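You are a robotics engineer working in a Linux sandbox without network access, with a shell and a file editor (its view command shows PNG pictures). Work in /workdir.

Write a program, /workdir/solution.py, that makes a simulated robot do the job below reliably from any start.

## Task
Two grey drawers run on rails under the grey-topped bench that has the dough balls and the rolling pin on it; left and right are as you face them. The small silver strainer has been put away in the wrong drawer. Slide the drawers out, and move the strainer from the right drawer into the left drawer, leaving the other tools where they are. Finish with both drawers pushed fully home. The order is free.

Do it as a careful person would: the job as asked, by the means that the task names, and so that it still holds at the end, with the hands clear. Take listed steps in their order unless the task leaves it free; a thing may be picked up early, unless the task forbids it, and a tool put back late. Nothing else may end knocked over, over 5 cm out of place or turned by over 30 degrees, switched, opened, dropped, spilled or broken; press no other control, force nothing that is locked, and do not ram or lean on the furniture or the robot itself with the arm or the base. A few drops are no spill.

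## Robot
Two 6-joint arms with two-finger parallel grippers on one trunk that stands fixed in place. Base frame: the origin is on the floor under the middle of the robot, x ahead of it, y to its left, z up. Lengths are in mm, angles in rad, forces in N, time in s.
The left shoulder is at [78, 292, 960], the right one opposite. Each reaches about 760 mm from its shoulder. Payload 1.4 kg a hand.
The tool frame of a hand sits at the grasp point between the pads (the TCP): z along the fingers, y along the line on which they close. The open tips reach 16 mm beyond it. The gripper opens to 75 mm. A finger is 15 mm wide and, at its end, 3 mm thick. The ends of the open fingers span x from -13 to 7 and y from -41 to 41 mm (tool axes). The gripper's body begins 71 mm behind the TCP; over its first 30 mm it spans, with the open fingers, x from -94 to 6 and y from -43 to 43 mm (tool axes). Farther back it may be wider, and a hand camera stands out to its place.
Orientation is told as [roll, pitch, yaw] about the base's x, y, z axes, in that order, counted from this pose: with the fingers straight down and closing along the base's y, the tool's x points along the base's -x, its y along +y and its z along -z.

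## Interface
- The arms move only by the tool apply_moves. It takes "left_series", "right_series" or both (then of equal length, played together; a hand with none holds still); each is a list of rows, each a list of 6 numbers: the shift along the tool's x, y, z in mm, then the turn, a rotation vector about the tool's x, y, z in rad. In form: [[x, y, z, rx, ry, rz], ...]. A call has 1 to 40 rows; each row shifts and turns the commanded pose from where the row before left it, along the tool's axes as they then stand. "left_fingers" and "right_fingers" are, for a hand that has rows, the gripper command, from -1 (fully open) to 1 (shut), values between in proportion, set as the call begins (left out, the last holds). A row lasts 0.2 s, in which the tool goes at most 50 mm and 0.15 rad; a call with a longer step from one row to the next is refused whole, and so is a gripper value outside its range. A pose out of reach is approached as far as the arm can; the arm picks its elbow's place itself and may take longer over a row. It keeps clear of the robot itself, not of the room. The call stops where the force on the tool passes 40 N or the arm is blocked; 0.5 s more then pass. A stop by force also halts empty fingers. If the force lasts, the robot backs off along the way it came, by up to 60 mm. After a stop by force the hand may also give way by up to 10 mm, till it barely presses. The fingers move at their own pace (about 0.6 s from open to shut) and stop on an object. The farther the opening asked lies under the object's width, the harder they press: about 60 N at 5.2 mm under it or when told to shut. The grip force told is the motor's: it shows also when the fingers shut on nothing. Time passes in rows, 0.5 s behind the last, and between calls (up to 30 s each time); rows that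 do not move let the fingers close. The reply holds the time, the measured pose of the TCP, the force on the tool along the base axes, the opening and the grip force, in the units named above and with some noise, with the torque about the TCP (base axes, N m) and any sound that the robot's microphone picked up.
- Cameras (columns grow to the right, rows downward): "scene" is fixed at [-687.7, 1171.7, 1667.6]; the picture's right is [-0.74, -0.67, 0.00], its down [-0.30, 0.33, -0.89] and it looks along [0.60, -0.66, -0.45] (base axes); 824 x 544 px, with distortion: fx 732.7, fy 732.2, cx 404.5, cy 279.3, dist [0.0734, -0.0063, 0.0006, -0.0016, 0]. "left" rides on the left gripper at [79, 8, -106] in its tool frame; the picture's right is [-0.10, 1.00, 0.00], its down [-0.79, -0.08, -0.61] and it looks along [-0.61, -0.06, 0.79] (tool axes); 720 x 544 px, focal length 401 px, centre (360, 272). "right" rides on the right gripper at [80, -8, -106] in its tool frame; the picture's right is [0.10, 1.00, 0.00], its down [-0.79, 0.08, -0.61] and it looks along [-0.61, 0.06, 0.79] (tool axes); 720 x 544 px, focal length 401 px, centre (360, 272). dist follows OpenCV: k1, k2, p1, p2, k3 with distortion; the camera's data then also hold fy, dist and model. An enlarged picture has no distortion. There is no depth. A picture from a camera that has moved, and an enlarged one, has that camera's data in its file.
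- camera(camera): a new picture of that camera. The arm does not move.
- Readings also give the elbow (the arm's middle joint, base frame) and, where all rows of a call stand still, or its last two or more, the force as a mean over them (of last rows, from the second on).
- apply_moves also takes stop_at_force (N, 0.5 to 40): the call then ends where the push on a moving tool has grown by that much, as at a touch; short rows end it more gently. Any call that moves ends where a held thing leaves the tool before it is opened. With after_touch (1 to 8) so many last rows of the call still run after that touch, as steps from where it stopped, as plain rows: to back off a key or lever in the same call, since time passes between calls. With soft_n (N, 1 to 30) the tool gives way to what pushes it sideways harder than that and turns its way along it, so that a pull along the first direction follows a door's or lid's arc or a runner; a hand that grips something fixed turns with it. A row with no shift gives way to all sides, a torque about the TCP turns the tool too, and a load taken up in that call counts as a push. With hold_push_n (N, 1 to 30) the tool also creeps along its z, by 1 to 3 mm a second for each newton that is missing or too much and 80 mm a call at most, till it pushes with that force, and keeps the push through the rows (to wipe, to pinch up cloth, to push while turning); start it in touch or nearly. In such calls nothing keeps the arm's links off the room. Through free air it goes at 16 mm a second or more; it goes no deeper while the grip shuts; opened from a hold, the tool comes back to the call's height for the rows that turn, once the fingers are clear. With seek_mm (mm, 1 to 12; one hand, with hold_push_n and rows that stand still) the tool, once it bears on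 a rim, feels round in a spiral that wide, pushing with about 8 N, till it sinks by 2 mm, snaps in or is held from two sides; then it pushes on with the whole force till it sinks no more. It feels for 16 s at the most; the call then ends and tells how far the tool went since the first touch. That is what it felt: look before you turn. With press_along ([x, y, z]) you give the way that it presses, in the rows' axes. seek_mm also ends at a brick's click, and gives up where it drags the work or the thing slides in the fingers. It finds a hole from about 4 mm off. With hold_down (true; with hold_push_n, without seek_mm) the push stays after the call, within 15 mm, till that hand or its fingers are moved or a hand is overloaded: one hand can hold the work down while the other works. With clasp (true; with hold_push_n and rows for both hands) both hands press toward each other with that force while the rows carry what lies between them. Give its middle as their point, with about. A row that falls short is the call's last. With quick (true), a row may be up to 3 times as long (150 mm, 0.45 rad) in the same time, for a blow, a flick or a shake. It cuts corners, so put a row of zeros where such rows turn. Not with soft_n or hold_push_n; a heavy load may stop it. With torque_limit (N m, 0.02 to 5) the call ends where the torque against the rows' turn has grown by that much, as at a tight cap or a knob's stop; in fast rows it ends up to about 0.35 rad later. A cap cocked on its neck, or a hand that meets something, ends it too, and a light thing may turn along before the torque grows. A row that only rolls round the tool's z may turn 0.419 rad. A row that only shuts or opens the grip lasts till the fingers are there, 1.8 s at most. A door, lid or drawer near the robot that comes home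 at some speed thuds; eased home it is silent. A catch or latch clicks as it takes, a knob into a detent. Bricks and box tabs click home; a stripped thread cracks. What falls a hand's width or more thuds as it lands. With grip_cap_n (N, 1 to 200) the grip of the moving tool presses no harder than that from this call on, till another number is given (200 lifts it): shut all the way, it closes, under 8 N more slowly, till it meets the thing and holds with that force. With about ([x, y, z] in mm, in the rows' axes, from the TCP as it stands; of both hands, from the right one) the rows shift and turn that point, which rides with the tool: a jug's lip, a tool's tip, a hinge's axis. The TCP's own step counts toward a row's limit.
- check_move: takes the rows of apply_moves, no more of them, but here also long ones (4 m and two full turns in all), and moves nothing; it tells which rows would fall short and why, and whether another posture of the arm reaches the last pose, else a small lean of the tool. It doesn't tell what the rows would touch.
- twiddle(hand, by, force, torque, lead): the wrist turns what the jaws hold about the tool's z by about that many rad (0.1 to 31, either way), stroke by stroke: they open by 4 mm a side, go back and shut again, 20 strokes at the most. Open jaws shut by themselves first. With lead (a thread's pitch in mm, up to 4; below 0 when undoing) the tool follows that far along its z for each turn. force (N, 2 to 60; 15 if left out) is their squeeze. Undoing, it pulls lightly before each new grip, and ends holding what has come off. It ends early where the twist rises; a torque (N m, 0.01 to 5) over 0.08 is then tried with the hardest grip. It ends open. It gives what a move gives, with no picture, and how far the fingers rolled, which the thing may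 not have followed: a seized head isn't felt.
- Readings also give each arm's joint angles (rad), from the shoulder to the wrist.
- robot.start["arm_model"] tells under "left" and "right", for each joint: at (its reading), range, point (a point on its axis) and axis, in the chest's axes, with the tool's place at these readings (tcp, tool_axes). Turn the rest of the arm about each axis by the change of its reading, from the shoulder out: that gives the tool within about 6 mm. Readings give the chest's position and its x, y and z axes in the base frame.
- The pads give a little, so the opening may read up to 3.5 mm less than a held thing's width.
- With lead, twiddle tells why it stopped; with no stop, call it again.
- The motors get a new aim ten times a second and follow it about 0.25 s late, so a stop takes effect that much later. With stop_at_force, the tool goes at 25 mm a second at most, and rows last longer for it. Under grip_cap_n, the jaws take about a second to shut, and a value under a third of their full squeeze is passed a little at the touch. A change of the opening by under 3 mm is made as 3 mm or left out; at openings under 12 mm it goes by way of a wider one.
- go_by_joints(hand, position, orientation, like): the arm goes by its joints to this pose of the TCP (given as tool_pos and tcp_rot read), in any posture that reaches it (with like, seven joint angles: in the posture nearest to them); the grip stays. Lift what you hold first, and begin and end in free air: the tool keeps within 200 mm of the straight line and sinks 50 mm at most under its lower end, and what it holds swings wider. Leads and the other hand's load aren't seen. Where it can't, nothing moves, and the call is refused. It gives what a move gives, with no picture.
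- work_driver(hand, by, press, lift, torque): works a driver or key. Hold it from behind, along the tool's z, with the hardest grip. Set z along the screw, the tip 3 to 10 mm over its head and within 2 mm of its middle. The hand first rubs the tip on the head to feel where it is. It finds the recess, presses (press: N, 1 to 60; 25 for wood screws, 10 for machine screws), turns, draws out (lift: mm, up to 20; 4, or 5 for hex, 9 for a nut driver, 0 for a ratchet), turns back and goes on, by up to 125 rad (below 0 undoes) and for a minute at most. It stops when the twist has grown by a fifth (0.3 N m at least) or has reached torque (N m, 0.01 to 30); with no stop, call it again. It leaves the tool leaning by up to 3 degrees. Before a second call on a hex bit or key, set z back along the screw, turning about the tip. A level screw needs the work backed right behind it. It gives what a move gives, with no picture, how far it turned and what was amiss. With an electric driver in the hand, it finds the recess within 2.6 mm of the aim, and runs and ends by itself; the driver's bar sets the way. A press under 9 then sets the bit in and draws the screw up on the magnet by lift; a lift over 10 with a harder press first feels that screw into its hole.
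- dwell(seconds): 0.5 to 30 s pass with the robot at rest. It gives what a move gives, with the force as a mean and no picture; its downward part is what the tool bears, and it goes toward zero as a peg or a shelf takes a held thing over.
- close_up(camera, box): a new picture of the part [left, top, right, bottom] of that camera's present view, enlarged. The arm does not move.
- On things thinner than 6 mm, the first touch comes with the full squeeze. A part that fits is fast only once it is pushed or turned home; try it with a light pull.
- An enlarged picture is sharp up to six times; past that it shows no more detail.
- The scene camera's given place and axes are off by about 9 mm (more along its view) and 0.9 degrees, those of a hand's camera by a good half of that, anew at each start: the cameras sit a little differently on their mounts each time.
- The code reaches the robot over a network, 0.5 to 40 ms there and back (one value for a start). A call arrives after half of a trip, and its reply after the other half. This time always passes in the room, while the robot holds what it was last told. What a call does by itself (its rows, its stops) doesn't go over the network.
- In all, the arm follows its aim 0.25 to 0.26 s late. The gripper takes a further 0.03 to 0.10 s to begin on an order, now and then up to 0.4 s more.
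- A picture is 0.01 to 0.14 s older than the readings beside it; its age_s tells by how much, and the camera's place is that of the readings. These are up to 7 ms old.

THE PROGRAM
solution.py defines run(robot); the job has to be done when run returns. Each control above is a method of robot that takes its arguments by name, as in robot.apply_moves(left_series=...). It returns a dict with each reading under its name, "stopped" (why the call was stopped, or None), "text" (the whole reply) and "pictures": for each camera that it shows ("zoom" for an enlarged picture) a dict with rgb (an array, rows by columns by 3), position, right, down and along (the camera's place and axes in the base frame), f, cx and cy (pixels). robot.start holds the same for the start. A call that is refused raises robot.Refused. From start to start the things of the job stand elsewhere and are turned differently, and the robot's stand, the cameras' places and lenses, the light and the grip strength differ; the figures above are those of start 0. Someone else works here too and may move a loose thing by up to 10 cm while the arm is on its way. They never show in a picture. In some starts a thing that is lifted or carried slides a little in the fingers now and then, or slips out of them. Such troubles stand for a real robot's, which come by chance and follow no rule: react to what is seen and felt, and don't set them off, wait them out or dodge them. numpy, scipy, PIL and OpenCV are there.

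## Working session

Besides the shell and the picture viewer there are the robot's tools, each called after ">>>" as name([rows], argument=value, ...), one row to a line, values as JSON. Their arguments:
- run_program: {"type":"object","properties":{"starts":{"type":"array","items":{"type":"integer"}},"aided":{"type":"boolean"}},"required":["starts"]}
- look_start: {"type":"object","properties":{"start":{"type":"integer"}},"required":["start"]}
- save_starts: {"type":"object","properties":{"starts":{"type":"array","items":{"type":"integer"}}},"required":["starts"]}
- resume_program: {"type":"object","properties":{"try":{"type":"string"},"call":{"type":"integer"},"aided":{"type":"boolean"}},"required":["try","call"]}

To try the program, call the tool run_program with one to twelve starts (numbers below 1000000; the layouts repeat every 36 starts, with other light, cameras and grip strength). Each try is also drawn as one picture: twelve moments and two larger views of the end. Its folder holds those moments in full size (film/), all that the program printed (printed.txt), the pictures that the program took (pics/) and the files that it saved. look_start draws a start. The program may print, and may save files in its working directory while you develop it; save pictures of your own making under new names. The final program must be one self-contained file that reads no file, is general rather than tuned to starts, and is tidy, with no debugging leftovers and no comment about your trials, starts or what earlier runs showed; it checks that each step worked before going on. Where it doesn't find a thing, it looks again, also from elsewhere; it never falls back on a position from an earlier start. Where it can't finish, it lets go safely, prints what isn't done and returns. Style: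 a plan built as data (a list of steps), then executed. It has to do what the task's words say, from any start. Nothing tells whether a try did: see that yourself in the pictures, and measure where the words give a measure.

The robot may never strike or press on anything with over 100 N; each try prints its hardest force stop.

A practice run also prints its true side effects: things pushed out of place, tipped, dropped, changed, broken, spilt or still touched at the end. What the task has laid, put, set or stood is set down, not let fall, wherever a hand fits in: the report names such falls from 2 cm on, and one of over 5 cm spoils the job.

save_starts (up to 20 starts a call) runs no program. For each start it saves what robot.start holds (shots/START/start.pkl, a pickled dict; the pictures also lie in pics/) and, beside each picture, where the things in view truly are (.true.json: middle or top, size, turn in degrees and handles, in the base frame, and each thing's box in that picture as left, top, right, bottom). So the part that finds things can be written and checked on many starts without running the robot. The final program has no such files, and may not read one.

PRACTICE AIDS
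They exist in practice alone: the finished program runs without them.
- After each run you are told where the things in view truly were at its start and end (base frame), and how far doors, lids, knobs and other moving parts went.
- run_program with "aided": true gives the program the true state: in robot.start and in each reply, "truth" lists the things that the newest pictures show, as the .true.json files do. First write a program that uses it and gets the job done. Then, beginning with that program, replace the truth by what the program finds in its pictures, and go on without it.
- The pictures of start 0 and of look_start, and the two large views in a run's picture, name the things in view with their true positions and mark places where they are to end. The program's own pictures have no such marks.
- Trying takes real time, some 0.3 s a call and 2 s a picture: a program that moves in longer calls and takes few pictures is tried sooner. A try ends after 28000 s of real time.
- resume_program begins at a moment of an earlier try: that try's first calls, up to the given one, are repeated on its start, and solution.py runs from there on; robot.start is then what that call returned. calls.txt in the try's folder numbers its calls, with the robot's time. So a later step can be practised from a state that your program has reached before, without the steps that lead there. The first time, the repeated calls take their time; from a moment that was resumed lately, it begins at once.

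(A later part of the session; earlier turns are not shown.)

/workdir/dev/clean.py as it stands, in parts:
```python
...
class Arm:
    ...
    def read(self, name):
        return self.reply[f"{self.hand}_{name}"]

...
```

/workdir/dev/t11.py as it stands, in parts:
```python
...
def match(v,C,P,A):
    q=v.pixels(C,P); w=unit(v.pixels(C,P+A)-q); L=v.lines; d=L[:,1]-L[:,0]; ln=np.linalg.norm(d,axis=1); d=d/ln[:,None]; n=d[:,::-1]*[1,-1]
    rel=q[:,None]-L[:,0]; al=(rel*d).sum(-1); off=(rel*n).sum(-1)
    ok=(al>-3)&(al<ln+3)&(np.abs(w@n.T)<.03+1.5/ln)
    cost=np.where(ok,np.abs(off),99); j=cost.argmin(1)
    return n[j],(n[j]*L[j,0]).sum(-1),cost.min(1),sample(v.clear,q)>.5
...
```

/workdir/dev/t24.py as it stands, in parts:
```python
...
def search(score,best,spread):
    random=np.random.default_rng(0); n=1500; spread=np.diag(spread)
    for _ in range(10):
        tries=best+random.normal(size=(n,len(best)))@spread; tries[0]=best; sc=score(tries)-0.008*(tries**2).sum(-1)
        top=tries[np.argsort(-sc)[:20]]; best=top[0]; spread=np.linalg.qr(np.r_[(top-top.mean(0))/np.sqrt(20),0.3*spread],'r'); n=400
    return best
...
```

View /workdir/pics/a.png

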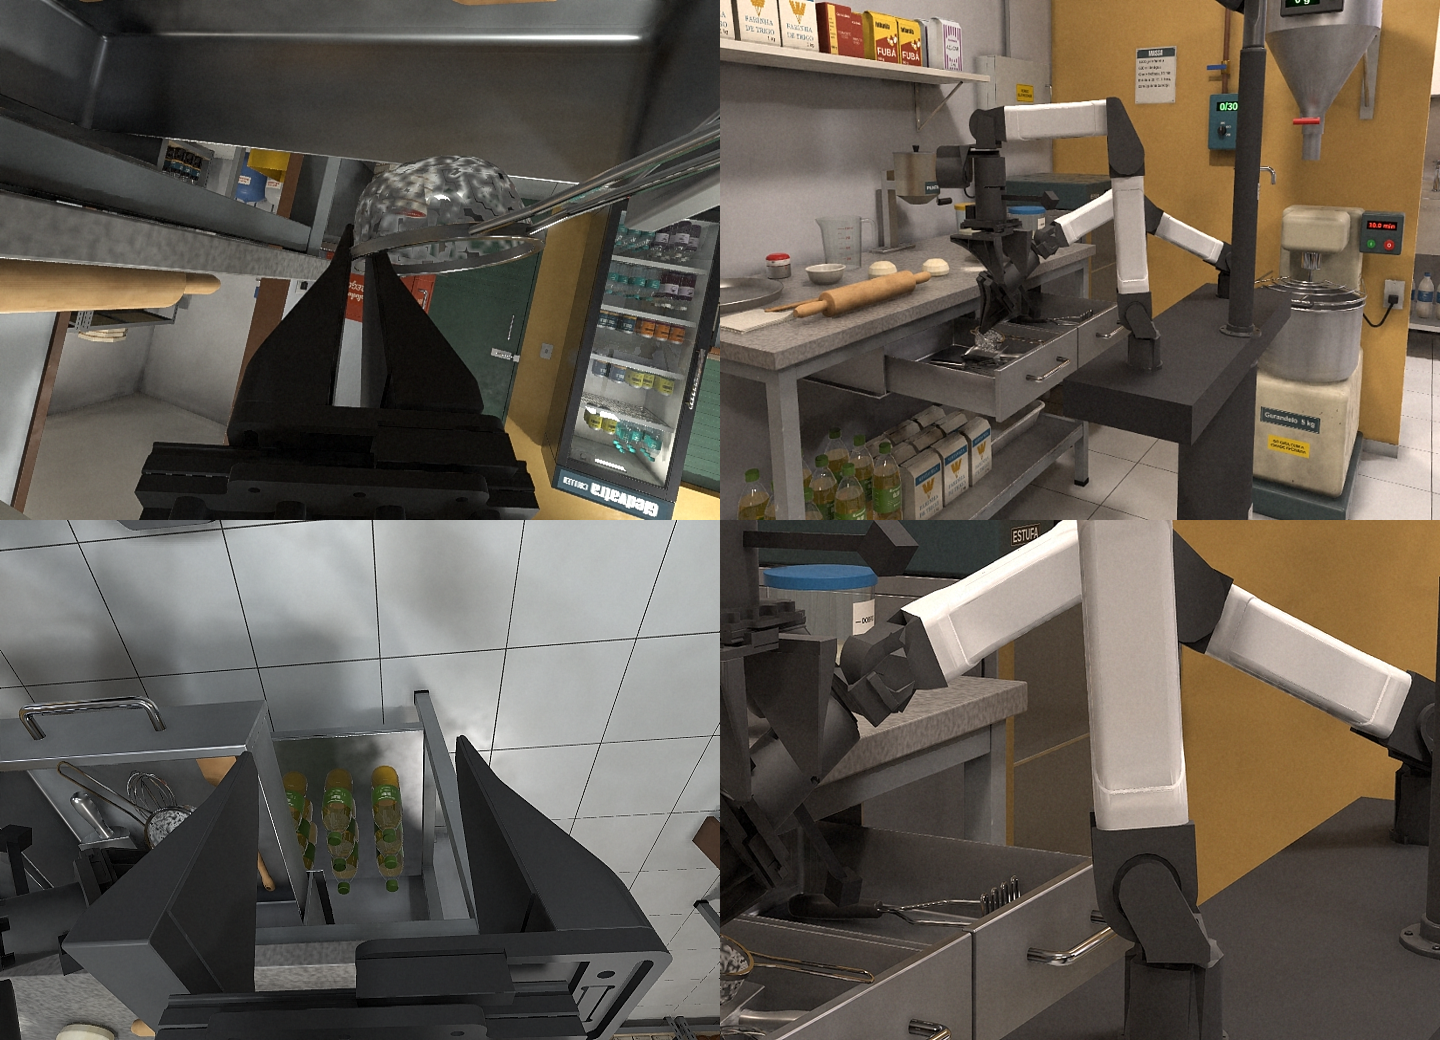

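```bash
cd /workdir; cat > dev/t70.py <<'E'
import glob,re,numpy as np
rows=[]
for f in sorted(glob.glob('runs/0[12]*/log.txt')):
    L=open(f).read().split('\n')
    for i,l in enumerate(L):
        m=re.match(r'\s+follow miss \[(.*)\]',l)
        if m:
            v=np.array(m[1].split(),float); p=L[i-1]
            g=re.search(r'op (\S+) (\S+)',p)
            if not g: continue
            rows.append((f,i,v,float(g[1]),float(g[2]),p))
held=[r for r in rows if r[4]>20]
free=[r for r in rows if r[4]<=20]
for nm,R in(('held',held),('free',free)):
    n=np.array([np.linalg.norm(r[2]) for r in R]); z=np.array([r[2][2] for r in R])
    print(nm,len(R),np.percentile(n,[50,90,99,99.9]),np.percentile(z,[1,50,90,99,99.9]))
for r in held:
    if r[2][2]>5 or np.linalg.norm(r[2])>9: print(r[0][5:-8],r[1],r[2],r[5][:120])
print()
for r in free:
    if r[2][2]>7 or np.linalg.norm(r[2])>12: print(r[0][5:-8],r[1],r[2],r[5][:120])
E
python3 dev/t70.py; grep -H "TRANSFER.*width 4 " runs/0[12]*/log.txt | cut -c1-190
```

```text
held 830 [ 1.3190906   5.58103892 14.70936789 29.91515505] [-9.971   0.4     3.41   12.155  23.5683]
free 1139 [ 1.08627805  2.78064407 11.44440337 30.98453392] [-3.4     0.2     1.3     8.     26.2516]
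011_start103 122 [-3.2 -2.1 -9.9]   r 166.7 2 [ -50.9 -175.1  728.1] lag [-3.9 -2.4 -9.6] [-0.5  0.9 -0.2] F [ 7.9  2.3 -4.4] op 17.2 32.3
011_start103 247 [13.4  0.1  2.1]   l 302.2 3 [-138.   252.3  734.7] lag [ 33.4 -11.8  22.1] [-3.3 -8.9  1.5] F [ 1.7 -0.2  5.5] op 4.7 31.3
011_start72 175 [ -5.7   7.3 -19.3]   l 222.4 1 [ -58.6 -176.4  748.1] lag [ -5.4   6.2 -18. ] [1.6 1.5 0.1] F [ 7.9 -8.8 -4.6] op 17.1 34.9
011_start73 164 [0.5 2.1 7.5]   r 198.8 2 [-214.9  122.9  737.7] lag [ 2.6  4.1 14.9] [ 0.4 -0.4 -0.3] F [1.1 0.2 4. ] op 16.8 37.3
011_start75 284 [ -3.8  -2.5 -10.7]   r 360.6 2 [ -76.6 -124.1  743.7] lag [ -3.9  -1.  -10.4] [-0.6  0.8  0.1] F [-1.1  0.2 -2.1] op 3.2 33.6
011_start75 326 [4.6 7.9 8.8]   r 396.1 3 [-211.   149.   758.1] lag [ 8.1 13.2 21.9] [ 3.2 -2.2  0.3] F [0.1 1.  3.8] op 2.0 32.2
011_start76 210 [ 3.  -1.1  5.1]   l 250.5 2 [-147.3  235.8  722.7] lag [3.6 0.3 8.3] [-0.1 -0.7  0.1] F [-1.7  0.4 10.8] op 17.0 35.6
011_start79 147 [ -3.7   1.7 -12.1]   l 194.2 2 [-100.5  -90.6  735.8] lag [-1.  -3.3 -8.8] [-0.3  0.2 -0.1] F [ 2.4 -2.2 -2.6] op 3.2 33.0
011_start84 171 [ -4.4   4.9 -12.6]   l 209.0 3 [ -59.2 -160.9  721.9] lag [ -3.8   1.8 -11.7] [ 0.8  0.6 -0. ] F [ 1.9 -2.3 -2. ] op 17.2 36.7
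011_start92 176 [ 0.8  4.5 11.7]   r 208.6 3 [-161.6  256.   756.1] lag [ 8.6 13.7 31.7] [ 3.1 -2.6  0.2] F [-6.8 -5.5  6.4] op 4.8 31.0
011_start93 171 [0.2 3.3 7.8]   r 206.8 3 [-180.3   58.9  746. ] lag [ 0.9 11.  18.9] [ 2.  -0.6  0.1] F [-0.4  0.3  4.9] op 5.1 37.9
011_start97 124 [ -5.5  -3.5 -13.2]   r 168.4 3 [ -57.4 -123.8  720.8] lag [ -5.3  -2.4 -13.5] [-0.9  1.3  0.1] F [-4.5 -1.  -1. ] op 17.2 34.7
015_start74 116 [3.7 0.  6.3]   l 334.1 2 [-122.6  244.   725.7] lag [ 6.8  7.  16.5] [ 1.3 -0.8  0.1] F [-1.9 -1.1 11.8] op 59.3 32.2
017_start69 129 [-5.6 -1.3 -8.9]   r 195.7 3 [ -72.7 -182.   725.6] lag [ -6.7  -1.  -13. ] [-0.2  1.4 -0. ] F [-3.1 -0.3 -1.2] op 17.2 34.9
017_start69 177 [ 5.8  8.3 13.1]   r 238.7 3 [-188.7  169.6  730. ] lag [15.7 17.9 33.1] [ 3.6 -3.2 -0.3] F [3.2 4.1 5.3] op 17.2 34.8
017_start70 127 [-4.9 -2.8 -7.2]   r 187.5 3 [ -56.6 -162.6  731. ] lag [ -4.7  -2.5 -11.2] [-0.3  1.1 -0.1] F [-2.8 -1.6 -2.8] op 16.6 35.0
017_start70 186 [ 2.1  2.6 11.8]   r 234.1 3 [-142.5   95.3  742.4] lag [ 4.8  4.2 20.4] [ 0.8 -1.  -0.3] F [-2.6 -2.   5.4] op 16.6 34.8
017_start71 227 [-3.6 -0.8 12.3]   l 285.2 3 [-147.4  286.9  751.9] lag [-1.1 -0.6 20.6] [-0.5  0.5  0.4] F [-0.2  0.3  9.2] op 2.8 33.8
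017_start77 155 [ -7.8   7.3 -24.2]   l 212.8 1 [-129.9 -166.8  744.7] lag [ -6.    6.  -17.3] [1.5 1.8 0. ] F [ 8.7 -6.9 -3.2] op 16.7 33.0
017_start78 226 [ 0.6  2.2 14.5]   r 269.4 3 [-158.7   89.4  731.2] lag [ 3.8  4.2 26.2] [ 0.5 -0.7 -0.6] F [-2.5 -4.   8.4] op 17.2 37.2
017_start82 167 [ 6.5  8.2 11. ]   r 213.3 3 [-202.4  154.9  756.9] lag [16.1 20.1 31. ] [ 4.4 -4.2  0.5] F [0.6 2.7 5. ] op 4.6 52.0
017_start83 162 [5.  6.4 7.6]   r 207.0 3 [-207.3  151.6  751.7] lag [ 9.2 12.2 21.1] [ 2.7 -2.4  0.2] F [1.2 1.5 3.3] op 4.4 41.5
017_start85 207 [ 5.8  9.3 10.8]   r 256.8 3 [-211.1  121.1  764.4] lag [14.2 21.4 26.4] [ 5.3 -3.4  0.7] F [3.5 4.4 5.7] op 3.0 38.1
017_start85 211 [2.3 3.8 9.9]   r 260.0 2 [-214.6  115.6  752. ] lag [17.8 23.8 29.9] [ 5.5 -3.6  0.7] F [2.5 0.7 8.2] op 3.6 35.5
017_start86 171 [ -5.    5.4 -10.5]   l 220.4 2 [-107.3 -143.   740.8] lag [ -5.2   5.1 -14.2] [1.  1.1 0. ] F [ 0.1 -1.4 -2.8] op 5.0 33.3
018_start70 152 [ 3.3 -0.9 10.5]   r 194.7 2 [-129.7 -151.4  845.6] lag [-1.1 -2.4  0.9] [ 0.3 -0.  -0.1] F [-4.3 -2.2 -0.1] op 17.3 35.0
018_start70 479 [ 4.   6.7 12.3]   r 566.4 3 [-47.3 130.7 729.8] lag [ 2.6  9.2 19.5] [ 1.7 -1.1  0.2] F [-3.2 -1.7  3.5] op 17.0 35.4
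018_start78 214 [ 4.4 -0.5  5.3]   l 261.9 2 [-20.7 211.8 739.6] lag [ 0.  -0.8  4.6] [ 0.1 -0.1  0. ] F [-7.   0.6  5.1] op 2.0 31.0
018_start80 147 [ 4.4  0.9 13. ]   r 188.8 2 [-119.9 -156.4  847.9] lag [-0.6 -1.7  1.6] [0.2 0.  0. ] F [-7.3 -5.2  0.9] op 17.3 34.7
018_start87 181 [0.1 1.  5.1]   l 236.2 2 [-150.   213.3  855.2] lag [-1.5  0.9 -0.1] [0.2 0.3 0.4] F [-6.1 -2.3 -0.5] op 4.0 34.4
018_start88 217 [ 1.1 -0.2  6.6]   l 267.6 2 [-151.9  223.2  718.8] lag [-1.7 -1.9  8.4] [-0.1  0.2 -0.1] F [-2.6 -0.4  7.5] op 17.1 35.9
018_start90 176 [ 1.8  7.7 11.1]   r 225.7 3 [-179.2  278.   771.3] lag [ 7.  11.1 31.1] [ 2.7 -2.  -0.2] F [-2.5 -2.8  5.5] op 3.6 34.4
018_start90 180 [-0.1  3.6  7.1]   r 228.5 2 [-181.1  273.9  755.3] lag [ 4.6 15.9 27.1] [ 3.5 -1.8  0.6] F [2.2 4.1 2.9] op 3.6 34.8
018_start91 197 [-0.3 -0.3  6.3]   r 241.3 2 [-243.     1.1  858.6] lag [-1.8 -1.9  0.7] [0.1 0.2 0.3] F [-3.6 -4.5 -1.4] op 4.1 53.0
018_start96 339 [ 0.2 -0.1 14. ]   l 398.7 3 [-178.6  241.3  730.3] lag [ 2.5 -1.2 20.7] [-0.2 -0.  -0.1] F [-6.1  2.5 15.5] op 59.0 30.4
018_start99 194 [-4.1  5.4 -8.7]   l 240.6 2 [ -96.3 -144.6  742.9] lag [ -4.1   5.  -12. ] [1.1 0.8 0.2] F [-7.7  7.6 -0.3] op 4.5 48.1
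019_start100 183 [ 1.4 -0.7  6.1]   l 227.7 2 [-70.8 227.7 841.4] lag [-1.3 -1.3  0.1] [ 0.5 -0.   0.2] F [-5.8 -1.2 -0.5] op 16.6 32.4
019_start101 170 [ -4.9  -0.9 -10. ]   r 218.8 2 [-116.1 -156.8  743.5] lag [-4.8 -0.8 -9.6] [-0.3  0.8  0. ] F [-0.1  0.1 -1.9] op 2.9 34.9
019_start101 210 [1.4 2.5 6.5]   r 250.4 2 [-221.1  149.3  753.8] lag [ 2.7  4.5 16. ] [ 1.1 -1.1  0.2] F [-4.8 -5.7  4.2] op 2.9 34.7
019_start102 220 [-0.5  0.2  6.5]   l 263.8 2 [-187.6  284.9  743.2] lag [1.3 1.4 9.1] [ 0.3 -0.2  0.3] F [-0.6  0.3  6.7] op 4.8 33.0
019_start104 258 [ -3.    3.1 -10.4]   l 322.7 1 [ -85.2 -123.3  757.1] lag [ -5.4   4.8 -15.9] [ 1.3  1.4 -0.1] F [-6.5  5.5  0.2] op 16.8 34.7
019_start105 183 [1.2 1.8 6.5]   r 237.1 2 [-192.   260.7  723. ] lag [-0.7 -0.2  8.6] [0.2 0.1 0.3] F [-5.5 -7.3  3.6] op 17.2 35.1
019_start107 230 [12.4  2.9  7.8]   l 266.0 3 [-133.8  311.   744.8] lag [13.9  3.6 12.2] [ 0.7 -2.9  0. ] F [-1.9 -0.7  6.2] op 3.0 33.9
019_start87 183 [1.1 0.2 7.4]   l 237.6 2 [-139.5  212.5  857.5] lag [-2.3 -0.3  0.9] [ 0.4 -0.   0.4] F [-2.6 -0.7 -0.7] op 4.4 33.4
019_start87 203 [ 4.8 -0.2  6.4]   l 255.0 3 [-50.8 212.1 741.4] lag [ 5.6  0.7 11.7] [ 0.1 -1.5 -0.1] F [0.  0.5 3.9] op 4.2 32.6
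019_start91 196 [2.3 1.1 8.5]   r 242.7 2 [-243.4    1.1  860.6] lag [-0.2 -1.1  3.8] [ 0.5 -0.3  0.1] F [1.7 0.  0.8] op 3.8 52.9
020_start109 166 [0.7 0.6 6.1]   r 213.3 2 [-192.4  146.   756.7] lag [ 2.7  0.8 12.1] [ 0.2 -0.7 -0.1] F [-2.8 -2.   3. ] op 2.2 33.6
020_start112 219 [ 0.6 -0.   5.2]   l 274.6 2 [-136.1  236.9  718.2] lag [0.5 2.  6. ] [ 0.2 -0.1  0.2] F [-3.2 -0.4  8. ] op 17.2 34.9
020_start113 183 [0.7 1.3 5.6]   l 234.5 2 [-155.8  231.2  841. ] lag [-1.3  1.   1.6] [ 0.6 -0.2  0.4] F [-7.9 -2.2  0.6] op 17.0 33.0
020_start113 198 [4.5 0.4 7.4]   l 245.8 2 [-127.   230.3  722.8] lag [3.2 2.1 9.7] [ 0.5 -1.   0.1] F [-5.5 -1.1  4.2] op 17.0 32.8
020_start115 206 [-0.2  0.   6.4]   l 265.4 3 [-71.9 228.5 840.3] lag [-2.2 -0.5  0.1] [0.2 0.1 0.4] F [-4.2 -1.1  0.1] op 17.0 31.7
020_start118 193 [ 2.2  2.5 10. ]   r 239.3 2 [-207.9  155.7  752.9] lag [ 1.6  3.4 16.3] [ 0.8 -0.7 -0.1] F [-3.  -2.9  4.5] op 4.8 38.8
022_start1012 216 [-0.2 -0.1  5.9]   l 266.3 2 [-126.1  236.9  723.9] lag [-1.2  0.8  8.4] [ 0.5 -0.   0.1] F [-4.2 -0.2 10.5] op 16.8 34.5
022_start1013 201 [ 1.1 -0.5  6.9]   l 264.7 2 [-107.8  237.5  722. ] lag [ 3.4  1.5 12.2] [ 0.8 -0.3  0.1] F [-0.8 -0.2  4.3] op 16.6 33.1
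022_start1019 171 [ 1.8  3.2 10. ]   r 223.5 2 [-200.7  156.4  752.3] lag [ 3.   4.1 17.3] [ 1.1 -0.8  0.3] F [-2.1 -3.2  4.5] op 4.8 46.9
023_start1022 221 [-0.2 -0.   6. ]   l 272.4 2 [-145.5  284.7  741.7] lag [1.3 1.2 9. ] [ 0.2 -0.3  0.1] F [0.5 1.4 5.8] op 5.0 33.1
023_start1023 196 [10.5 -0.9  9. ]   l 247.4 2 [-177.9  283.5  744.6] lag [11.8  0.7 12.6] [ 0.  -2.8 -0.3] F [-3.7 -0.3  6.6] op 4.4 34.8
023_start1024 214 [-1.2 -0.1  7.1]   l 263.5 2 [-143.9  261.5  718.4] lag [-1.   1.1  9.5] [0.4 0.1 0.2] F [-6.2  0.2 13.1] op 17.1 35.9
023_start1025 217 [1.  2.8 6.6]   r 273.8 2 [-209.4  122.6  723.4] lag [-0.7  2.4 10.8] [-0.1 -0.  -0.1] F [-9.3 -8.8  4.6] op 17.1 36.2
023_start1026 301 [8.7 8.  3.8]   r 376.1 3 [-206.4  100.8  738.6] lag [14.4 13.6 15.1] [ 2.8 -3.3  0.6] F [3.1 3.9 1.7] op 4.9 32.8
023_start1027 192 [0.9 1.2 7.3]   r 246.7 2 [-244.3    2.6  859.7] lag [-0.5  0.6  4.3] [ 0.5 -0.   0.3] F [-7.  -6.5 -1.5] op 4.9 53.4
023_start1029 191 [2.6 3.7 8.6]   r 245.3 2 [-219.6  150.5  759.4] lag [ 4.2  6.  17.8] [ 1.6 -1.1  0.1] F [0.2 1.5 3.1] op 2.2 50.3
024_start110 204 [-2.1  1.   6.2]   l 243.4 2 [-201.4  126.2  721.1] lag [-3.   1.3  7.3] [0.  0.4 0.6] F [-5.4  0.2  8.6] op 17.2 32.1
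025_start1046 203 [-0.7 -0.3  8.3]   l 265.1 2 [-161.   124.9  724.2] lag [-0.1  1.6 10. ] [0.1 0.  0.4] F [-4.9 -1.   8.4] op 17.0 32.3
025_start1058 221 [-0.2  0.   5.6]   l 286.1 2 [-189.2  284.8  741.8] lag [1.  1.9 8.6] [ 0.5 -0.4 -0.1] F [-3.1 -0.9  8.6] op 4.9 32.5
025_start1064 154 [ 1.1 -0.1  6.4]   r 218.1 1 [-122.8 -166.2  841. ] lag [-2.7  0.5  1.6] [-0.3  0.3 -0.5] F [-1.3  0.4  0.5] op 17.1 36.2
025_start1064 338 [ 5.4  4.3 12.8]   r 488.8 3 [-161.7  248.5  828.2] lag [ 8.3  7.1 32.8] [ 2.6 -1.9 -0.2] F [0.2 0.3 5.9] op 6.2 33.2
025_start1064 343 [ 3.2  1.6 18.9]   r 492.9 2 [-163.9  245.8  809.3] lag [16.1 11.  38.9] [ 3.9 -3.3 -0.3] F [4.8 3.5 4.7] op 6.8 31.9
025_start1064 350 [ 0.3  6.8 46.2]   r 498.6 2 [-166.8  251.   791.7] lag [18.7 23.8 66.2] [ 6.6 -4.  -0.1] F [-1.1 -1.  10.5] op 7.1 32.8
025_start1076 152 [0.9 0.  6. ]   r 212.9 2 [-132.5  -92.9  836.4] lag [-1.6 -3.4 -0.8] [0.1 0.5 0.4] F [ 2.  -0.6 -0.8] op 17.2 34.9

011_start74 381 [ 1.8 -1.  13. ]   l 449.8 3 [-173.4  142.8  736.1] lag [ 2.9  0.6 18. ] [ 0.2 -0.2  0.4] F [-3.6 -1.  13.1] op 36.1 0.1
011_start74 445 [-0.1 -0.1  8.2]   l 529.6 2 [-177.3  149.8  732.2] lag [ 3.1 -2.4 12.1] [-0.2 -0.6  0.2] F [-3.8 -1.3  8.7] op 36.9 0.2
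011_start74 560 [1.1 0.2 8. ]   l 690.6 2 [-179.7  144.2  790.7] lag [ 2.8  1.6 11.3] [ 0.1 -1.   0.2] F [-0.9  0.7  6.9] op 36.9 0.5
011_start97 193 [2.6 2.5 7.1]   r 221.0 2 [-137.5   83.2  850.5] lag [-0.1 -0.8 -6.1] [-0.4  0.2 -0. ] F [-2.4 -2.   0.1] op 26.1 0.1
016_start74 141 [-2.2 -1.8 18.3]   l 389.3 3 [-158.2  103.9  726.4] lag [-3.4 -2.3 30.1] [-3.3  0.6 -0.7] F [-13.    5.4  22.6] op 36.5 0.1
017_start80 123 [ 12.1 -10.7  24.7]   l 179.2 4 [ -58.9 -183.   741. ] lag [ 16.3 -17.5  44.7] [-4.  -4.5  0.3] F [ 1.9 -1.1  5.6] op 37.1 0.1
017_start85 283 [ 2.7 -3.1 11.1]   l 374.8 3 [-164.5  174.1  759.1] lag [ 1.6 -3.6 15.3] [-0.5 -0.3  0. ] F [-2.9  0.6  8. ] op 37.0 0.7
018_start99 98 [-2.1 -0.4 20.3]   l 115.5 3 [-72.6 179.6 769.3] lag [-0.3 -0.9 34.1] [ 0.5 -0.1  0.2] F [-9.8  0.1 23.6] op 29.8 1.5
019_start99 170 [0.5 0.6 8. ]   l 217.5 2 [ -91.8 -147.6  745.4] lag [1.6 3.  2.3] [ 0.5 -0.1 -0.1] F [-4.6  5.6  1.8] op 27.0 0.0
023_start1020 177 [-2.8 -9.6 21.8]   l 247.2 4 [ -24.4 -172.   737.5] lag [-22.8 -24.2  34.8] [-0.1  1.4 -5.8] F [-18.8   6.7  19.6] op 35.9 0.0
023_start1020 247 [-11.2   0.5   5.9]   l 357.2 2 [ -26.2 -184.7  772.7] lag [-11.2  -2.2  11.5] [ 0.8  0.6 -0. ] F [-14.8  11.    5.6] op 35.9 0.1
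023_start1020 392 [-15.5  -0.9  13.2]   l 568.6 3 [ -31.1 -187.3  780. ] lag [-20.6  -2.5  22. ] [ 2.2  1.4 -1. ] F [-15.5  10.7   8.1] op 35.9 0.1
023_start1020 469 [-14.4   2.4   7.4]   l 679.2 3 [ -30.2 -182.9  774.2] lag [-15.5   1.2  13.6] [ 2.1  1.5 -0.4] F [-14.2  11.1   4.9] op 36.5 0.2
023_start1020 479 [ -5.1 -31.3  20.6]   l 687.3 2 [ -20.9 -216.6  736.3] lag [-25.2 -51.3  40.6] [-2.  -2.  -5.5] F [-17.9   5.   10.2] op 36.9 0.1
023_start1020 640 [  3.1 -14.2  27.4]   l 910.5 3 [ -20.3 -152.5  739.8] lag [-16.5 -29.3  47.4] [ 1.5 -3.8  1.2] F [-28.6   4.2  19.9] op 36.7 0.2
023_start1020 722 [  2.3 -15.5  26.5]   l 1024.8 3 [ -21.4 -153.7  738.9] lag [-16.9 -34.6  46.5] [ 0.8 -3.7 -0.1] F [-27.4   3.5  18. ] op 36.9 0.0
runs/011_start103/log.txt:TRANSFER 2.64 left width 4 [ 9.3 32.5  3.1] z [ 5.1 -3.6 -7.8] out [-25.   0.  70.] to [-119.   244.   730.4] 90 in [ 0.  0. 70.] 3.0s
runs/011_start74/log.txt:TRANSFER 2.96 left width 4 [22.3 25.4  3.8] z [-2.8 -0.3 -9.6] out [ 0.  0. 70.] to [-140.7  300.   730.4] 180 in [ 0.  0. 70.] 2.6s
runs/011_start74/log.txt:TRANSFER 3.19 left width 4 [20.  26.3  3.7] z [ 3.1 -2.6 -9.1] out [ 0.  0. 40.] to [-142.5  284.   729.4] 142 in [ 0.  0. 70.] 2.9s
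runs/011_start75/log.txt:TRANSFER 3.62 right width 4 [23.5 24.2  3.1] z [-5.7  2.6 -7.8] out [-85.   0.  40.] to [-198.5  124.   730.4] -140 in [ 0.  0. 70.] 2.8s
runs/011_start75/log.txt:TRANSFER 4.02 left width 4 [ 14.3 -30.5   2.5] z [-7.7 -1.4 -6.3] out [-50.   0.  40.] to [-191.4  260.   730.4] 160 in [ 0.  0. 70.] 2.5s
runs/011_start75/log.txt:TRANSFER 3.97 right width 4 [ 22.9 -24.8   3.6] z [-4.3 -1.2 -8.9] out [-85.   0.  40.] to [-200.3  116.   732.4] 170 in [ 0.  0. 70.] 2.6s
runs/011_start79/log.txt:TRANSFER 2.57 left width 4 [  2.4 -33.7   3.1] z [-6.   1.7 -7.8] out [-25.   0.  40.] to [-192.2  244.   730.4] 180 in [ 0.  0. 70.] 2.7s
runs/011_start92/log.txt:TRANSFER 3.72 right width 4 [-13.8 -30.8   3.1] z [ 6.2 -0.5 -7.8] out [-85.   0.  70.] to [-190.3  268.   732.4] 90 in [ 0.  0. 70.] 2.6s
runs/011_start93/log.txt:TRANSFER 3.25 right width 4 [13.5 30.2  3.2] z [-5.7  2.1 -8. ] out [-50.   0.  70.] to [-210.7   68.   730.4] -90 in [ 0.  0. 70.] 2.7s
runs/011_start95/log.txt:TRANSFER 2.11 left width 4 [ 22.9 -24.8   3.6] z [-4.3 -1.2 -8.9] out [-85.   0.  70.] to [-127.1  244.   730.4] 170 in [-25.   0.  40.] 2.6s
runs/017_start71/log.txt:TRANSFER 2.50 left width 4 [23.1 23.7  3.2] z [-4.6  3.9 -8. ] out [-85.   0.  70.] to [-112.  292.  730.] 140 in [ 0.  0. 70.] 3.7s
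runs/017_start81/log.txt:TRANSFER 3.36 right width 4 [ 13.5 -30.2   3.2] z [-5.7 -2.1 -8. ] out [-50.   0.  40.] to [-197.7  116.   731. ] 180 in [ 0.  0. 70.] 3.7s
runs/017_start82/log.txt:TRANSFER 3.27 right width 4 [ 13.5 -30.2   3.2] z [-5.7 -2.1 -8. ] out [-50.   0.  40.] to [-202.9  116.   731. ] 170 in [ 0.  0. 70.] 4.2s
runs/017_start83/log.txt:TRANSFER 3.92 right width 4 [ 13.5 -30.2   3.2] z [-5.7 -2.1 -8. ] out [-25.   0.  40.] to [-201.2  116.   731. ] 180 in [ 0.  0. 70.] 3.9s
runs/017_start85/log.txt:TRANSFER 2.71 right width 4 [ 23.1 -23.7   3.2] z [-4.6 -3.9 -8. ] out [-50.   0.  70.] to [-187.2  124.   730. ] -110 in [ 0.  0. 40.] 3.8s
runs/017_start86/log.txt:TRANSFER 1.69 left width 4 [ 13.1 -31.2   3.6] z [-4.5  0.4 -8.9] out [-50.   0.  40.] to [-128.  252.  730.] 170 in [ 0.  0. 70.] 4.0s
runs/018_start78/log.txt:TRANSFER 3.03 left width 4 [-23.1 -23.7   3.2] z [ 4.6 -3.9 -8. ] out [ 0.  0. 70.] to [ -1.9 236.  730. ] 0 in [-50.   0.  70.] 10.6s
runs/018_start80/log.txt:TRANSFER 3.06 left width 4 [-23.1 -23.7   3.2] z [ 4.6 -3.9 -8. ] out [-50.   0.  70.] to [ -6. 236. 730.] 0 in [-50.   0.  70.] 10.8s
runs/018_start87/log.txt:TRANSFER 3.15 left width 4 [23.9 23.7  2.5] z [-6.7  3.9 -6.3] out [-50.   0.  70.] to [-42.5 236.  730. ] 180 in [-85.   0.  70.] 9.7s
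runs/018_start90/log.txt:TRANSFER 4.60 right width 4 [ -2.4 -33.    3.2] z [ 6.  0. -8.] out [-25.   0.  70.] to [-210.9  276.   731.9] 90 in [ 0.  0. 40.] 8.9s
runs/018_start91/log.txt:TRANSFER 3.27 right width 4 [ 12.8 -30.5   3.7] z [-3.8 -1.4 -9.1] out [ 0.  0. 70.] to [-200.1  124.   730. ] 178 in [ 0.  0. 70.] 8.3s
runs/018_start94/log.txt:TRANSFER 1.87 left width 4 [ 13.1 -31.2   3.6] z [-4.5  0.4 -8.9] out [-25.   0.  70.] to [-165.  252.  730.] 170 in [ 0.  0. 70.] 4.4s
runs/018_start98/log.txt:TRANSFER 2.12 left width 4 [ 13.1 -31.2   3.6] z [-4.5  0.4 -8.9] out [-50.   0.  40.] to [-140.5  252.   730. ] 170 in [ 0.  0. 70.] 10.3s
runs/018_start99/log.txt:TRANSFER 2.36 left width 4 [ 13.1 -31.2   3.6] z [-4.5  0.4 -8.9] out [-50.   0.  40.] to [-119.4  244.   730. ] 170 in [ 0.  0. 70.] 9.6s
runs/019_start101/log.txt:TRANSFER 4.76 right width 4 [ 23.1 -23.7   3.2] z [-4.6 -3.9 -8. ] out [-25.   0.  40.] to [-201.8  124.   731. ] 180 in [ 0.  0. 70.] 9.2s
runs/019_start102/log.txt:TRANSFER 2.06 left width 4 [ 13.1 -31.2   3.6] z [-4.5  0.4 -8.9] out [-25.   0.  70.] to [-180.8  252.   730. ] 170 in [ 0.  0. 70.] 10.6s
runs/019_start107/log.txt:TRANSFER 2.81 left width 4 [ 23.5 -24.2   3.1] z [-5.7 -2.6 -7.8] out [-85.   0.  70.] to [-139.2  276.   730. ] 150 in [ 0.  0. 70.] 8.5s
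runs/019_start87/log.txt:TRANSFER 3.36 left width 4 [23.9 23.7  2.5] z [-6.7  3.9 -6.3] out [-50.   0.  70.] to [-32.9 236.  730. ] 180 in [-85.   0.  70.] 8.9s
runs/019_start91/log.txt:TRANSFER 3.34 right width 4 [ 12.8 -30.5   3.7] z [-3.8 -1.4 -9.1] out [ 0.  0. 70.] to [-201.9  124.   730. ] -172 in [ 0.  0. 40.] 8.9s
runs/019_start99/log.txt:TRANSFER 2.54 left width 4 [ 13.1 -31.2   3.6] z [-4.5  0.4 -8.9] out [-50.   0.  40.] to [-112.  244.  730.] 170 in [ 0.  0. 70.] 9.2s
runs/020_start109/log.txt:TRANSFER 3.50 right width 4 [  1.6 -33.    3.7] z [-4.1 -0.  -9.1] out [ 0.  0. 70.] to [-188.2  116.   730. ] -172 in [ 0.  0. 70.] 8.9s
runs/020_start111/log.txt:TRANSFER 4.30 left width 4 [23.9 23.7  2.5] z [-6.7  3.9 -6.3] out [-85.   0.  70.] to [-42.5 228.  730. ] 180 in [-85.   0.  70.] 8.2s
runs/020_start114/log.txt:TRANSFER 2.79 left width 4 [-23.1 -23.7   3.2] z [ 4.6 -3.9 -8. ] out [ 0.  0. 70.] to [ -7. 236. 730.] 0 in [-50.   0.  70.] 10.0s
runs/020_start117/log.txt:TRANSFER 4.41 right width 4 [ 13.5 -30.2   3.2] z [-5.7 -2.1 -8. ] out [-50.   0.  40.] to [-197.5  124.   731. ] 180 in [ 0.  0. 70.] 8.3s
runs/020_start118/log.txt:TRANSFER 4.87 right width 4 [ 13.5 -30.2   3.2] z [-5.7 -2.1 -8. ] out [-50.   0.  70.] to [-198.8  124.   731. ] 180 in [ 0.  0. 70.] 7.8s
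runs/020_start119/log.txt:TRANSFER 5.71 right width 4 [ 23.1 -23.7   3.2] z [-4.6 -3.9 -8. ] out [-25.   0.  70.] to [-183.5  124.   731. ] 180 in [ 0.  0. 40.] 8.4s
runs/022_start1011/log.txt:TRANSFER 4.28 left width 4 [ 14.3 -30.5   2.5] z [-7.7 -1.4 -6.3] out [-85.   0.  70.] to [-191.6  260.   730. ] 160 in [ 0.  0. 70.] 9.0s
runs/022_start1011/log.txt:TRANSFER 5.60 left width 4 [23.9 23.7  2.5] z [-6.7  3.9 -6.3] out [-85.   0.  70.] to [-45.6 228.  730. ] 180 in [-85.   0.  70.] 8.7s
runs/022_start1019/log.txt:TRANSFER 4.65 right width 4 [ 13.5 -30.2   3.2] z [-5.7 -2.1 -8. ] out [-50.   0.  70.] to [-191.3  124.   731. ] 180 in [ 0.  0. 70.] 8.5s
runs/023_start1022/log.txt:TRANSFER 2.06 left width 4 [ 13.1 -31.2   3.6] z [-4.5  0.4 -8.9] out [-50.   0.  70.] to [-139.  252.  730.] 170 in [ 0.  0. 70.] 14.1s
runs/023_start1023/log.txt:TRANSFER 3.35 left width 4 [ 14.3 -30.5   2.5] z [-7.7 -1.4 -6.3] out [-50.   0.  70.] to [-180.6  252.   730. ] 170 in [ 0.  0. 70.] 13.4s
runs/023_start1026/log.txt:TRANSFER 3.32 right width 4 [13.1 31.2  3.6] z [-4.5 -0.4 -8.9] out [ 0.  0. 70.] to [-203.3  124.   730. ] 180 in [ 0.  0. 70.] 13.3s
runs/023_start1027/log.txt:TRANSFER 3.28 right width 4 [ 12.8 -30.5   3.7] z [-3.8 -1.4 -9.1] out [ 0.  0. 70.] to [-201.6  124.   730. ] 178 in [ 0.  0. 70.] 13.2s
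runs/023_start1029/log.txt:TRANSFER 5.16 right width 4 [ 23.1 -23.7   3.2] z [-4.6 -3.9 -8. ] out [-50.   0.  70.] to [-201.5  124.   731. ] 180 in [ 0.  0. 70.] 14.0s
runs/023_start1030/log.txt:TRANSFER 1.88 left width 4 [ 13.1 -31.2   3.6] z [-4.5  0.4 -8.9] out [-25.   0.  70.] to [-186.1  252.   730. ] 170 in [ 0.  0. 70.] 5.6s
runs/023_start1031/log.txt:TRANSFER 2.80 left width 4 [ 23.5 -24.2   3.1] z [-5.7 -2.6 -7.8] out [-85.   0.  70.] to [-117.1  244.   730. ] 170 in [ 0.  0. 70.] 11.6s
runs/025_start1058/log.txt:TRANSFER 1.78 left width 4 [ 13.1 -31.2   3.6] z [-4.5  0.4 -8.9] out [ 0.  0. 70.] to [-182.6  252.   730. ] 170 in [ 0.  0. 70.] 8.0s
runs/025_start1064/log.txt:TRANSFER 4.72 right width 4 [ -2.4 -33.7   3.1] z [ 6.   1.7 -7.8] out [ 0.  0. 70.] to [-193.9  260.   731.9] 70 in [ 0.  0. 70.] 14.6s
runs/025_start1067/log.txt:TRANSFER 2.18 left width 4 [ 13.1 -31.2   3.6] z [-4.5  0.4 -8.9] out [-50.   0.  70.] to [-191.4  252.   730. ] 170 in [ 0.  0. 70.] 21.6s
runs/025_start1071/log.txt:TRANSFER 2.25 left width 4 [ 22.9 -24.8   3.6] z [-4.3 -1.2 -8.9] out [-25.   0.  70.] to [-181.7  252.   730. ] 170 in [ 0.  0. 70.] 21.8s
runs/025_start1079/log.txt:TRANSFER 2.06 left width 4 [ 13.1 -31.2   3.6] z [-4.5  0.4 -8.9] out [-25.   0.  70.] to [-190.6  252.   730. ] 170 in [ 0.  0. 70.] 20.3s
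```

```bash
cd /workdir; cat > dev/t71.py <<'E'
import glob,re,numpy as np
out=[]
for f in sorted(glob.glob('runs/0[12]*/log.txt')):
    L=open(f).read().split('\n')
    for i,l in enumerate(L):
        m=re.match(r'TRANSFER (\S+) (\w+) width (\d+) \[(.*?)\] z \[(.*?)\] out .*? to \[(.*?)\] (\S+) in',l)
        if not m or m[3]!='4': continue
        nxt=None;trouble=False;op=None
        for k in L[i+1:]:
            if k.startswith('TROUBLE'): trouble=True
            g=re.search(r'op (\S+) (\S+)',k)
            if g and float(g[2])>20 and op is None: op=float(g[1])
            s=re.match(r'STRAINER \[.*?\] \[(.*?)\] (\S+) \[(.*?)\] \[(.*?)\] (\S+)',k)
            if s: nxt=s;break
        if nxt is None or trouble or float(nxt[5])<0.5: continue
        d=(float(nxt[2])-float(m[7])+180)%360-180
        dp=np.array(nxt[1].split(),float)-np.array(m[6].split(),float)
        out.append((m[4],m[5],f[5:-8],m[2],d,dp.round(),op))
for o in sorted(out,key=lambda o:tuple(np.array((o[0]+' '+o[1]).split(),float))): print(*o)
E
python3 dev/t71.py; grep -n "STRIDE" dev/a_base.py; grep -n -A8 "^def backed\|^def through\|^def between" dev/a_base.py
```

```text
-23.1 -23.7   3.2  4.6 -3.9 -8.  018_start78 left -5.0 [ 11. -17.   2.] 2.6
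-23.1 -23.7   3.2  4.6 -3.9 -8.  018_start80 left -24.0 [ 10. -13.   0.] 5.1
-23.1 -23.7   3.2  4.6 -3.9 -8.  020_start114 left -5.0 [  4. -14.   2.] 2.2
-13.8 -30.8   3.1  6.2 -0.5 -7.8 011_start92 right -28.0 [14.  6.  0.] 4.8
 -2.4 -33.7   3.1  6.   1.7 -7.8 025_start1064 right -1.0 [ -6. -21.  -2.] 5.3
 -2.4 -33.    3.2  6.  0. -8. 018_start90 right -3.0 [23. -3.  4.] 3.6
  1.6 -33.    3.7 -4.1 -0.  -9.1 020_start109 right 2.0 [ 7. 10.  1.] 2.5
  2.4 -33.7   3.1 -6.   1.7 -7.8 011_start79 left 1.0 [-2. -2. -0.] 3.1
 9.3 32.5  3.1  5.1 -3.6 -7.8 011_start103 left -1.0 [21.  3. -0.] 5.1
 12.8 -30.5   3.7 -3.8 -1.4 -9.1 018_start91 right 10.0 [-7. 14. -0.] 4.5
 12.8 -30.5   3.7 -3.8 -1.4 -9.1 019_start91 right -5.0 [-9. 10. -0.] 3.8
 12.8 -30.5   3.7 -3.8 -1.4 -9.1 023_start1027 right 3.0 [-4.  6.  0.] 5.1
 13.1 -31.2   3.6 -4.5  0.4 -8.9 017_start86 left -1.0 [-2. -7.  1.] 5.0
 13.1 -31.2   3.6 -4.5  0.4 -8.9 018_start94 left 4.0 [-2. -5. -0.] 5.0
 13.1 -31.2   3.6 -4.5  0.4 -8.9 018_start98 left 5.0 [-3. -5.  0.] 4.8
 13.1 -31.2   3.6 -4.5  0.4 -8.9 018_start99 left 11.0 [ 0. -3.  0.] 4.5
 13.1 -31.2   3.6 -4.5  0.4 -8.9 019_start102 left 4.0 [-2. -5.  0.] 4.8
 13.1 -31.2   3.6 -4.5  0.4 -8.9 019_start99 left 10.0 [ 1. -3. -0.] 3.8
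 13.1 -31.2   3.6 -4.5  0.4 -8.9 023_start1022 left 2.0 [-1. -4. -0.] 5.0
 13.1 -31.2   3.6 -4.5  0.4 -8.9 025_start1058 left 5.0 [-1. -5. -0.] 4.9
 13.1 -31.2   3.6 -4.5  0.4 -8.9 025_start1067 left 6.0 [-3. -3.  0.] 4.5
13.1 31.2  3.6 -4.5 -0.4 -8.9 023_start1026 right -4.0 [ 7. -1.  0.] 5.0
 13.5 -30.2   3.2 -5.7 -2.1 -8.  017_start81 right -14.0 [ 3. 17. -1.] 4.8
 13.5 -30.2   3.2 -5.7 -2.1 -8.  017_start82 right -1.0 [14. 22. -1.] 4.8
 13.5 -30.2   3.2 -5.7 -2.1 -8.  017_start83 right -6.0 [14. 15. -1.] 5.2
 13.5 -30.2   3.2 -5.7 -2.1 -8.  020_start117 right 10.0 [ 1.  6. -0.] 6.0
 13.5 -30.2   3.2 -5.7 -2.1 -8.  020_start118 right 3.0 [-1.  8. -1.] 5.4
 13.5 -30.2   3.2 -5.7 -2.1 -8.  022_start1019 right 6.0 [ 6.  9. -0.] 5.5
13.5 30.2  3.2 -5.7  2.1 -8.  011_start93 right -2.0 [ 12. -11.  -1.] 5.3
 14.3 -30.5   2.5 -7.7 -1.4 -6.3 023_start1023 left -6.0 [ 9. -6.  1.] 4.4
 22.9 -24.8   3.6 -4.3 -1.2 -8.9 011_start75 right 3.0 [10. 18. -2.] 3.2
 22.9 -24.8   3.6 -4.3 -1.2 -8.9 011_start95 left 14.0 [ 2.  0. -0.] 5.1
 22.9 -24.8   3.6 -4.3 -1.2 -8.9 025_start1071 left 6.0 [-1. -5.  0.] 3.0
 23.1 -23.7   3.2 -4.6 -3.9 -8.  017_start85 right 4.0 [5. 1. 1.] 3.0
 23.1 -23.7   3.2 -4.6 -3.9 -8.  019_start101 right -8.0 [ 3. 13. -1.] 2.9
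 23.1 -23.7   3.2 -4.6 -3.9 -8.  020_start119 right -18.0 [ 3. 10. -1.] 5.1
 23.1 -23.7   3.2 -4.6 -3.9 -8.  023_start1029 right 8.0 [ 4. 17. -0.] 2.5
23.1 23.7  3.2 -4.6  3.9 -8.  017_start71 left 0.0 [ -8. -13.   2.] 3.8
 23.5 -24.2   3.1 -5.7 -2.6 -7.8 019_start107 left 11.0 [15. -5.  2.] 3.3
 23.5 -24.2   3.1 -5.7 -2.6 -7.8 023_start1031 left 7.0 [ 6. -0. -0.] 3.5
23.9 23.7  2.5 -6.7  3.9 -6.3 018_start87 left -12.0 [ 6. -3.  0.] 4.0
23.9 23.7  2.5 -6.7  3.9 -6.3 019_start87 left -4.0 [ 9. -3.  0.] 4.4
23.9 23.7  2.5 -6.7  3.9 -6.3 020_start111 left -9.0 [ 9. -8. -1.] 4.3
23.9 23.7  2.5 -6.7  3.9 -6.3 022_start1011 left -17.0 [10. -6.  0.] 5.2
19:STRIDE, CREEP = 30.0, 8.0  # mm a row, in the open and close to things
54:def backed(poses, distance):
55-    """The tool poses drawn back along the fingers."""
56-    return shifted(poses, -distance * poses[..., :3, 2])
57-
58-
59-def place(poses, points):
60-    """Points given in the frame of one or many poses, in the frame of the poses' parent."""
61-    return points @ np.swapaxes(poses[..., :3, :3], -1, -2) + poses[..., None, :3, 3]
62-
--
76:def between(start, end, step):
77-    """Evenly spaced poses after start, up to and including end."""
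78-    shift = end[:3, 3] - start[:3, 3]
79-    twist = turn_vector(start[:3, :3].T @ end[:3, :3])
80-    count = int(np.ceil(max(np.linalg.norm(shift) / step, np.linalg.norm(twist) / 0.1, 1)))
81-    return [pose(start[:3, :3] @ turn(twist * share), start[:3, 3] + shift * share)
82-            for share in np.arange(1, count + 1) / count]
83-
84-
85:def through(corners, step):
86-    """Evenly spaced poses from the first corner through all the others."""
87-    return [corners[0]] + [one for start, end in zip(corners, corners[1:])
88-                           if not np.allclose(start, end) for one in between(start, end, step)]
89-
90-
91-def fit_step(rates, misses, weights, doubt, gone=0.0):
92-    """The least-squares step that undoes the misses, each unknown being held to its guess."""
93-    weighted = rates * weights[:, None]
```

```bash
cd /workdir/dev; cat pl.py; cat t56.py; cat t60.py; cat build.sh; ls ../runs/02[2-5]*/plan*.pkl | wc -l
```

```text
exec(open('data.py').read()); exec(open('clean.py').read())
class R: start={}
def load_plan(f):
    d=raw(f); arms=[]
    for a in d['arms']:
        x=Arm(R,a['hand']); x.__dict__.update(a); P=park_reading(x.hand); x.reply={x.hand+'_tcp_rot':[0,0,0],x.hand+'_tool_pos':P[:3,3],x.hand+'_opening':75}; arms.append(x)
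    cl=[]
    for c in d['clutter']:
        x=Clutter.__new__(Clutter); x.__dict__.update(c); cl.append(x)
    return arms,d['strainer'],d['floor'],d['slides'],cl
def yaw(S): return round(float(np.degrees(np.arctan2(S[1,0],S[0,0]))))
def hmap(c):
    h=((c.distance==0)*np.arange(25)*4).max(2)
    return cv2.resize(cv2.applyColorMap((h*4).clip(0,255).astype(np.uint8),cv2.COLORMAP_TURBO)[::-1,::-1],(324,392),interpolation=0)
def load_view(run,n):
    d=raw(f'/workdir/runs/{run}/w{n:03d}.pkl'); d['rgb']=cv2.imdecode(d['rgb'],1)
    v=view_of(d,d['tool'],d['opening'],d['mount_error']); v.rgb=d['rgb']; v.rec=d; v.camera=d.get('camera'); v.slides=d.get('slides'); v.truth={t['name']:t for t in d['truth'] or []}; return v
def draw(im,v,pts,col=(255,255,0),cam=None):
    cv2.polylines(im,[v.pixels(v.camera if cam is None else cam,np.array(pts,float)).round().astype(np.int32)],False,col,1)
from sheet import sheet
def draw_strainer(im,v,S,col):
    draw(im,v,place(S,circle(34,30)),col); draw(im,v,place(S,np.array([(-38,9,0),(-55,6,0),(-135,7.3,0),(-140,0,0),(-135,-7.3,0),(-55,-6,0),(-38,-9,0)])),col)
    draw(im,v,place(S,np.array([(37, 7, 0), (44, 6, 0), (46.5, 0, 0), (44, -6, 0), (37, -7, 0)])),col)
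exec(open('pl.py').read())
old={}; exec(open('bak7/clean.py').read(),old)
fs=sorted(glob.glob('/workdir/runs/01[89]_*/plan*.pkl')+glob.glob('/workdir/runs/02[02]_*/plan*.pkl'))[int(sys.argv[1])::2]
for f in fs:
    arms,S,_,sl,cl=load_plan(f); out=[]
    for fn in (old['plan_next_transfer'],plan_next_transfer):
        t0=time.process_time(); t=fn(arms,S,sl,cl,S[1,3]<0); g=t.grasp; L=t.landing
        br=[brush_risk(np.array(through(w[1:],7)),o,P).max() for w,o,P in((t.way_out,g.opening,S),(t.way_in,g.release,L))]
        out.append('%.2f %s w%2d out %d/%d in %d/%d brush %.2f %.2f to %d %d %d'%(t.cost,t.arm.hand[0],g.width,*[x for w in(t.way_out,t.way_in) for x in (round((w[1]-w[0])[2,3]),round((w[0]-w[2])[0,3]))],*br,L[0,3],L[1,3],yaw(L)))
    print(f.split('/')[3],'|',' || '.join(out),'%.0fs'%(time.process_time()-t0),flush=True)
import glob,re
import numpy as np
rows={}
for f in sorted(glob.glob('/workdir/runs/0[12]*_start*/log.txt')):
    t=open(f).read(); k=int(re.search(r'start(\d+)',f)[1]); run=f.split('/')[3]
    b=re.search(r'BENCH \[\s*([\d.]+)\s+([-\d.]+).*?\] \[.*?([-\d.]+)\s*\]',t)
    tr=re.search(r'TRANSFER ([\d.]+)',t)
    if not b or not tr: continue
    pre=t[:tr.start()]
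    sl=re.findall(r'slides \[\s*([-\d.]+)\s+([-\d.]+)\s*\]',pre)[-1]
    st=re.findall(r'STRAINER \[.*?\] \[\s*([-\d.]+)\s+([-\d.]+)\s+([-\d.]+)\s*\] (-?\d+).* ([\d.]+) ([\d.]+) [\d.]+s',pre)
    st=max(st,key=lambda s:float(s[5]))
    lag=max(float(x) for x in re.findall(r'lag \[\s*([-\d.]+)',pre))
    rows.setdefault(k%36,[]).append('%s bx %s sl %.0f/%.0f rim %.0f depth %.0f yaw %s lag %.0f cost %s'%(run,b[1],float(sl[0]),float(sl[1]),float(st[0]),float(st[0])+float(sl[1]),st[3],lag,tr[1]))
for k in sorted(rows):
    for r in rows[k][-2:]: print(k,r)
cd /workdir/dev
cat $(ls 0_head.py 2>/dev/null) a_base.py b_view.py c_bench.py d_strainer.py e_arm.py f_plan.py g_job.py > clean.py
if [ "$1" = final ]; then cp clean.py ../solution.py; else cat clean.py z_debug.py > ../solution.py; fi
python3 -m pyflakes clean.py 2>/dev/null; python3 -c "exec(open('/workdir/solution.py').read())"
44
```

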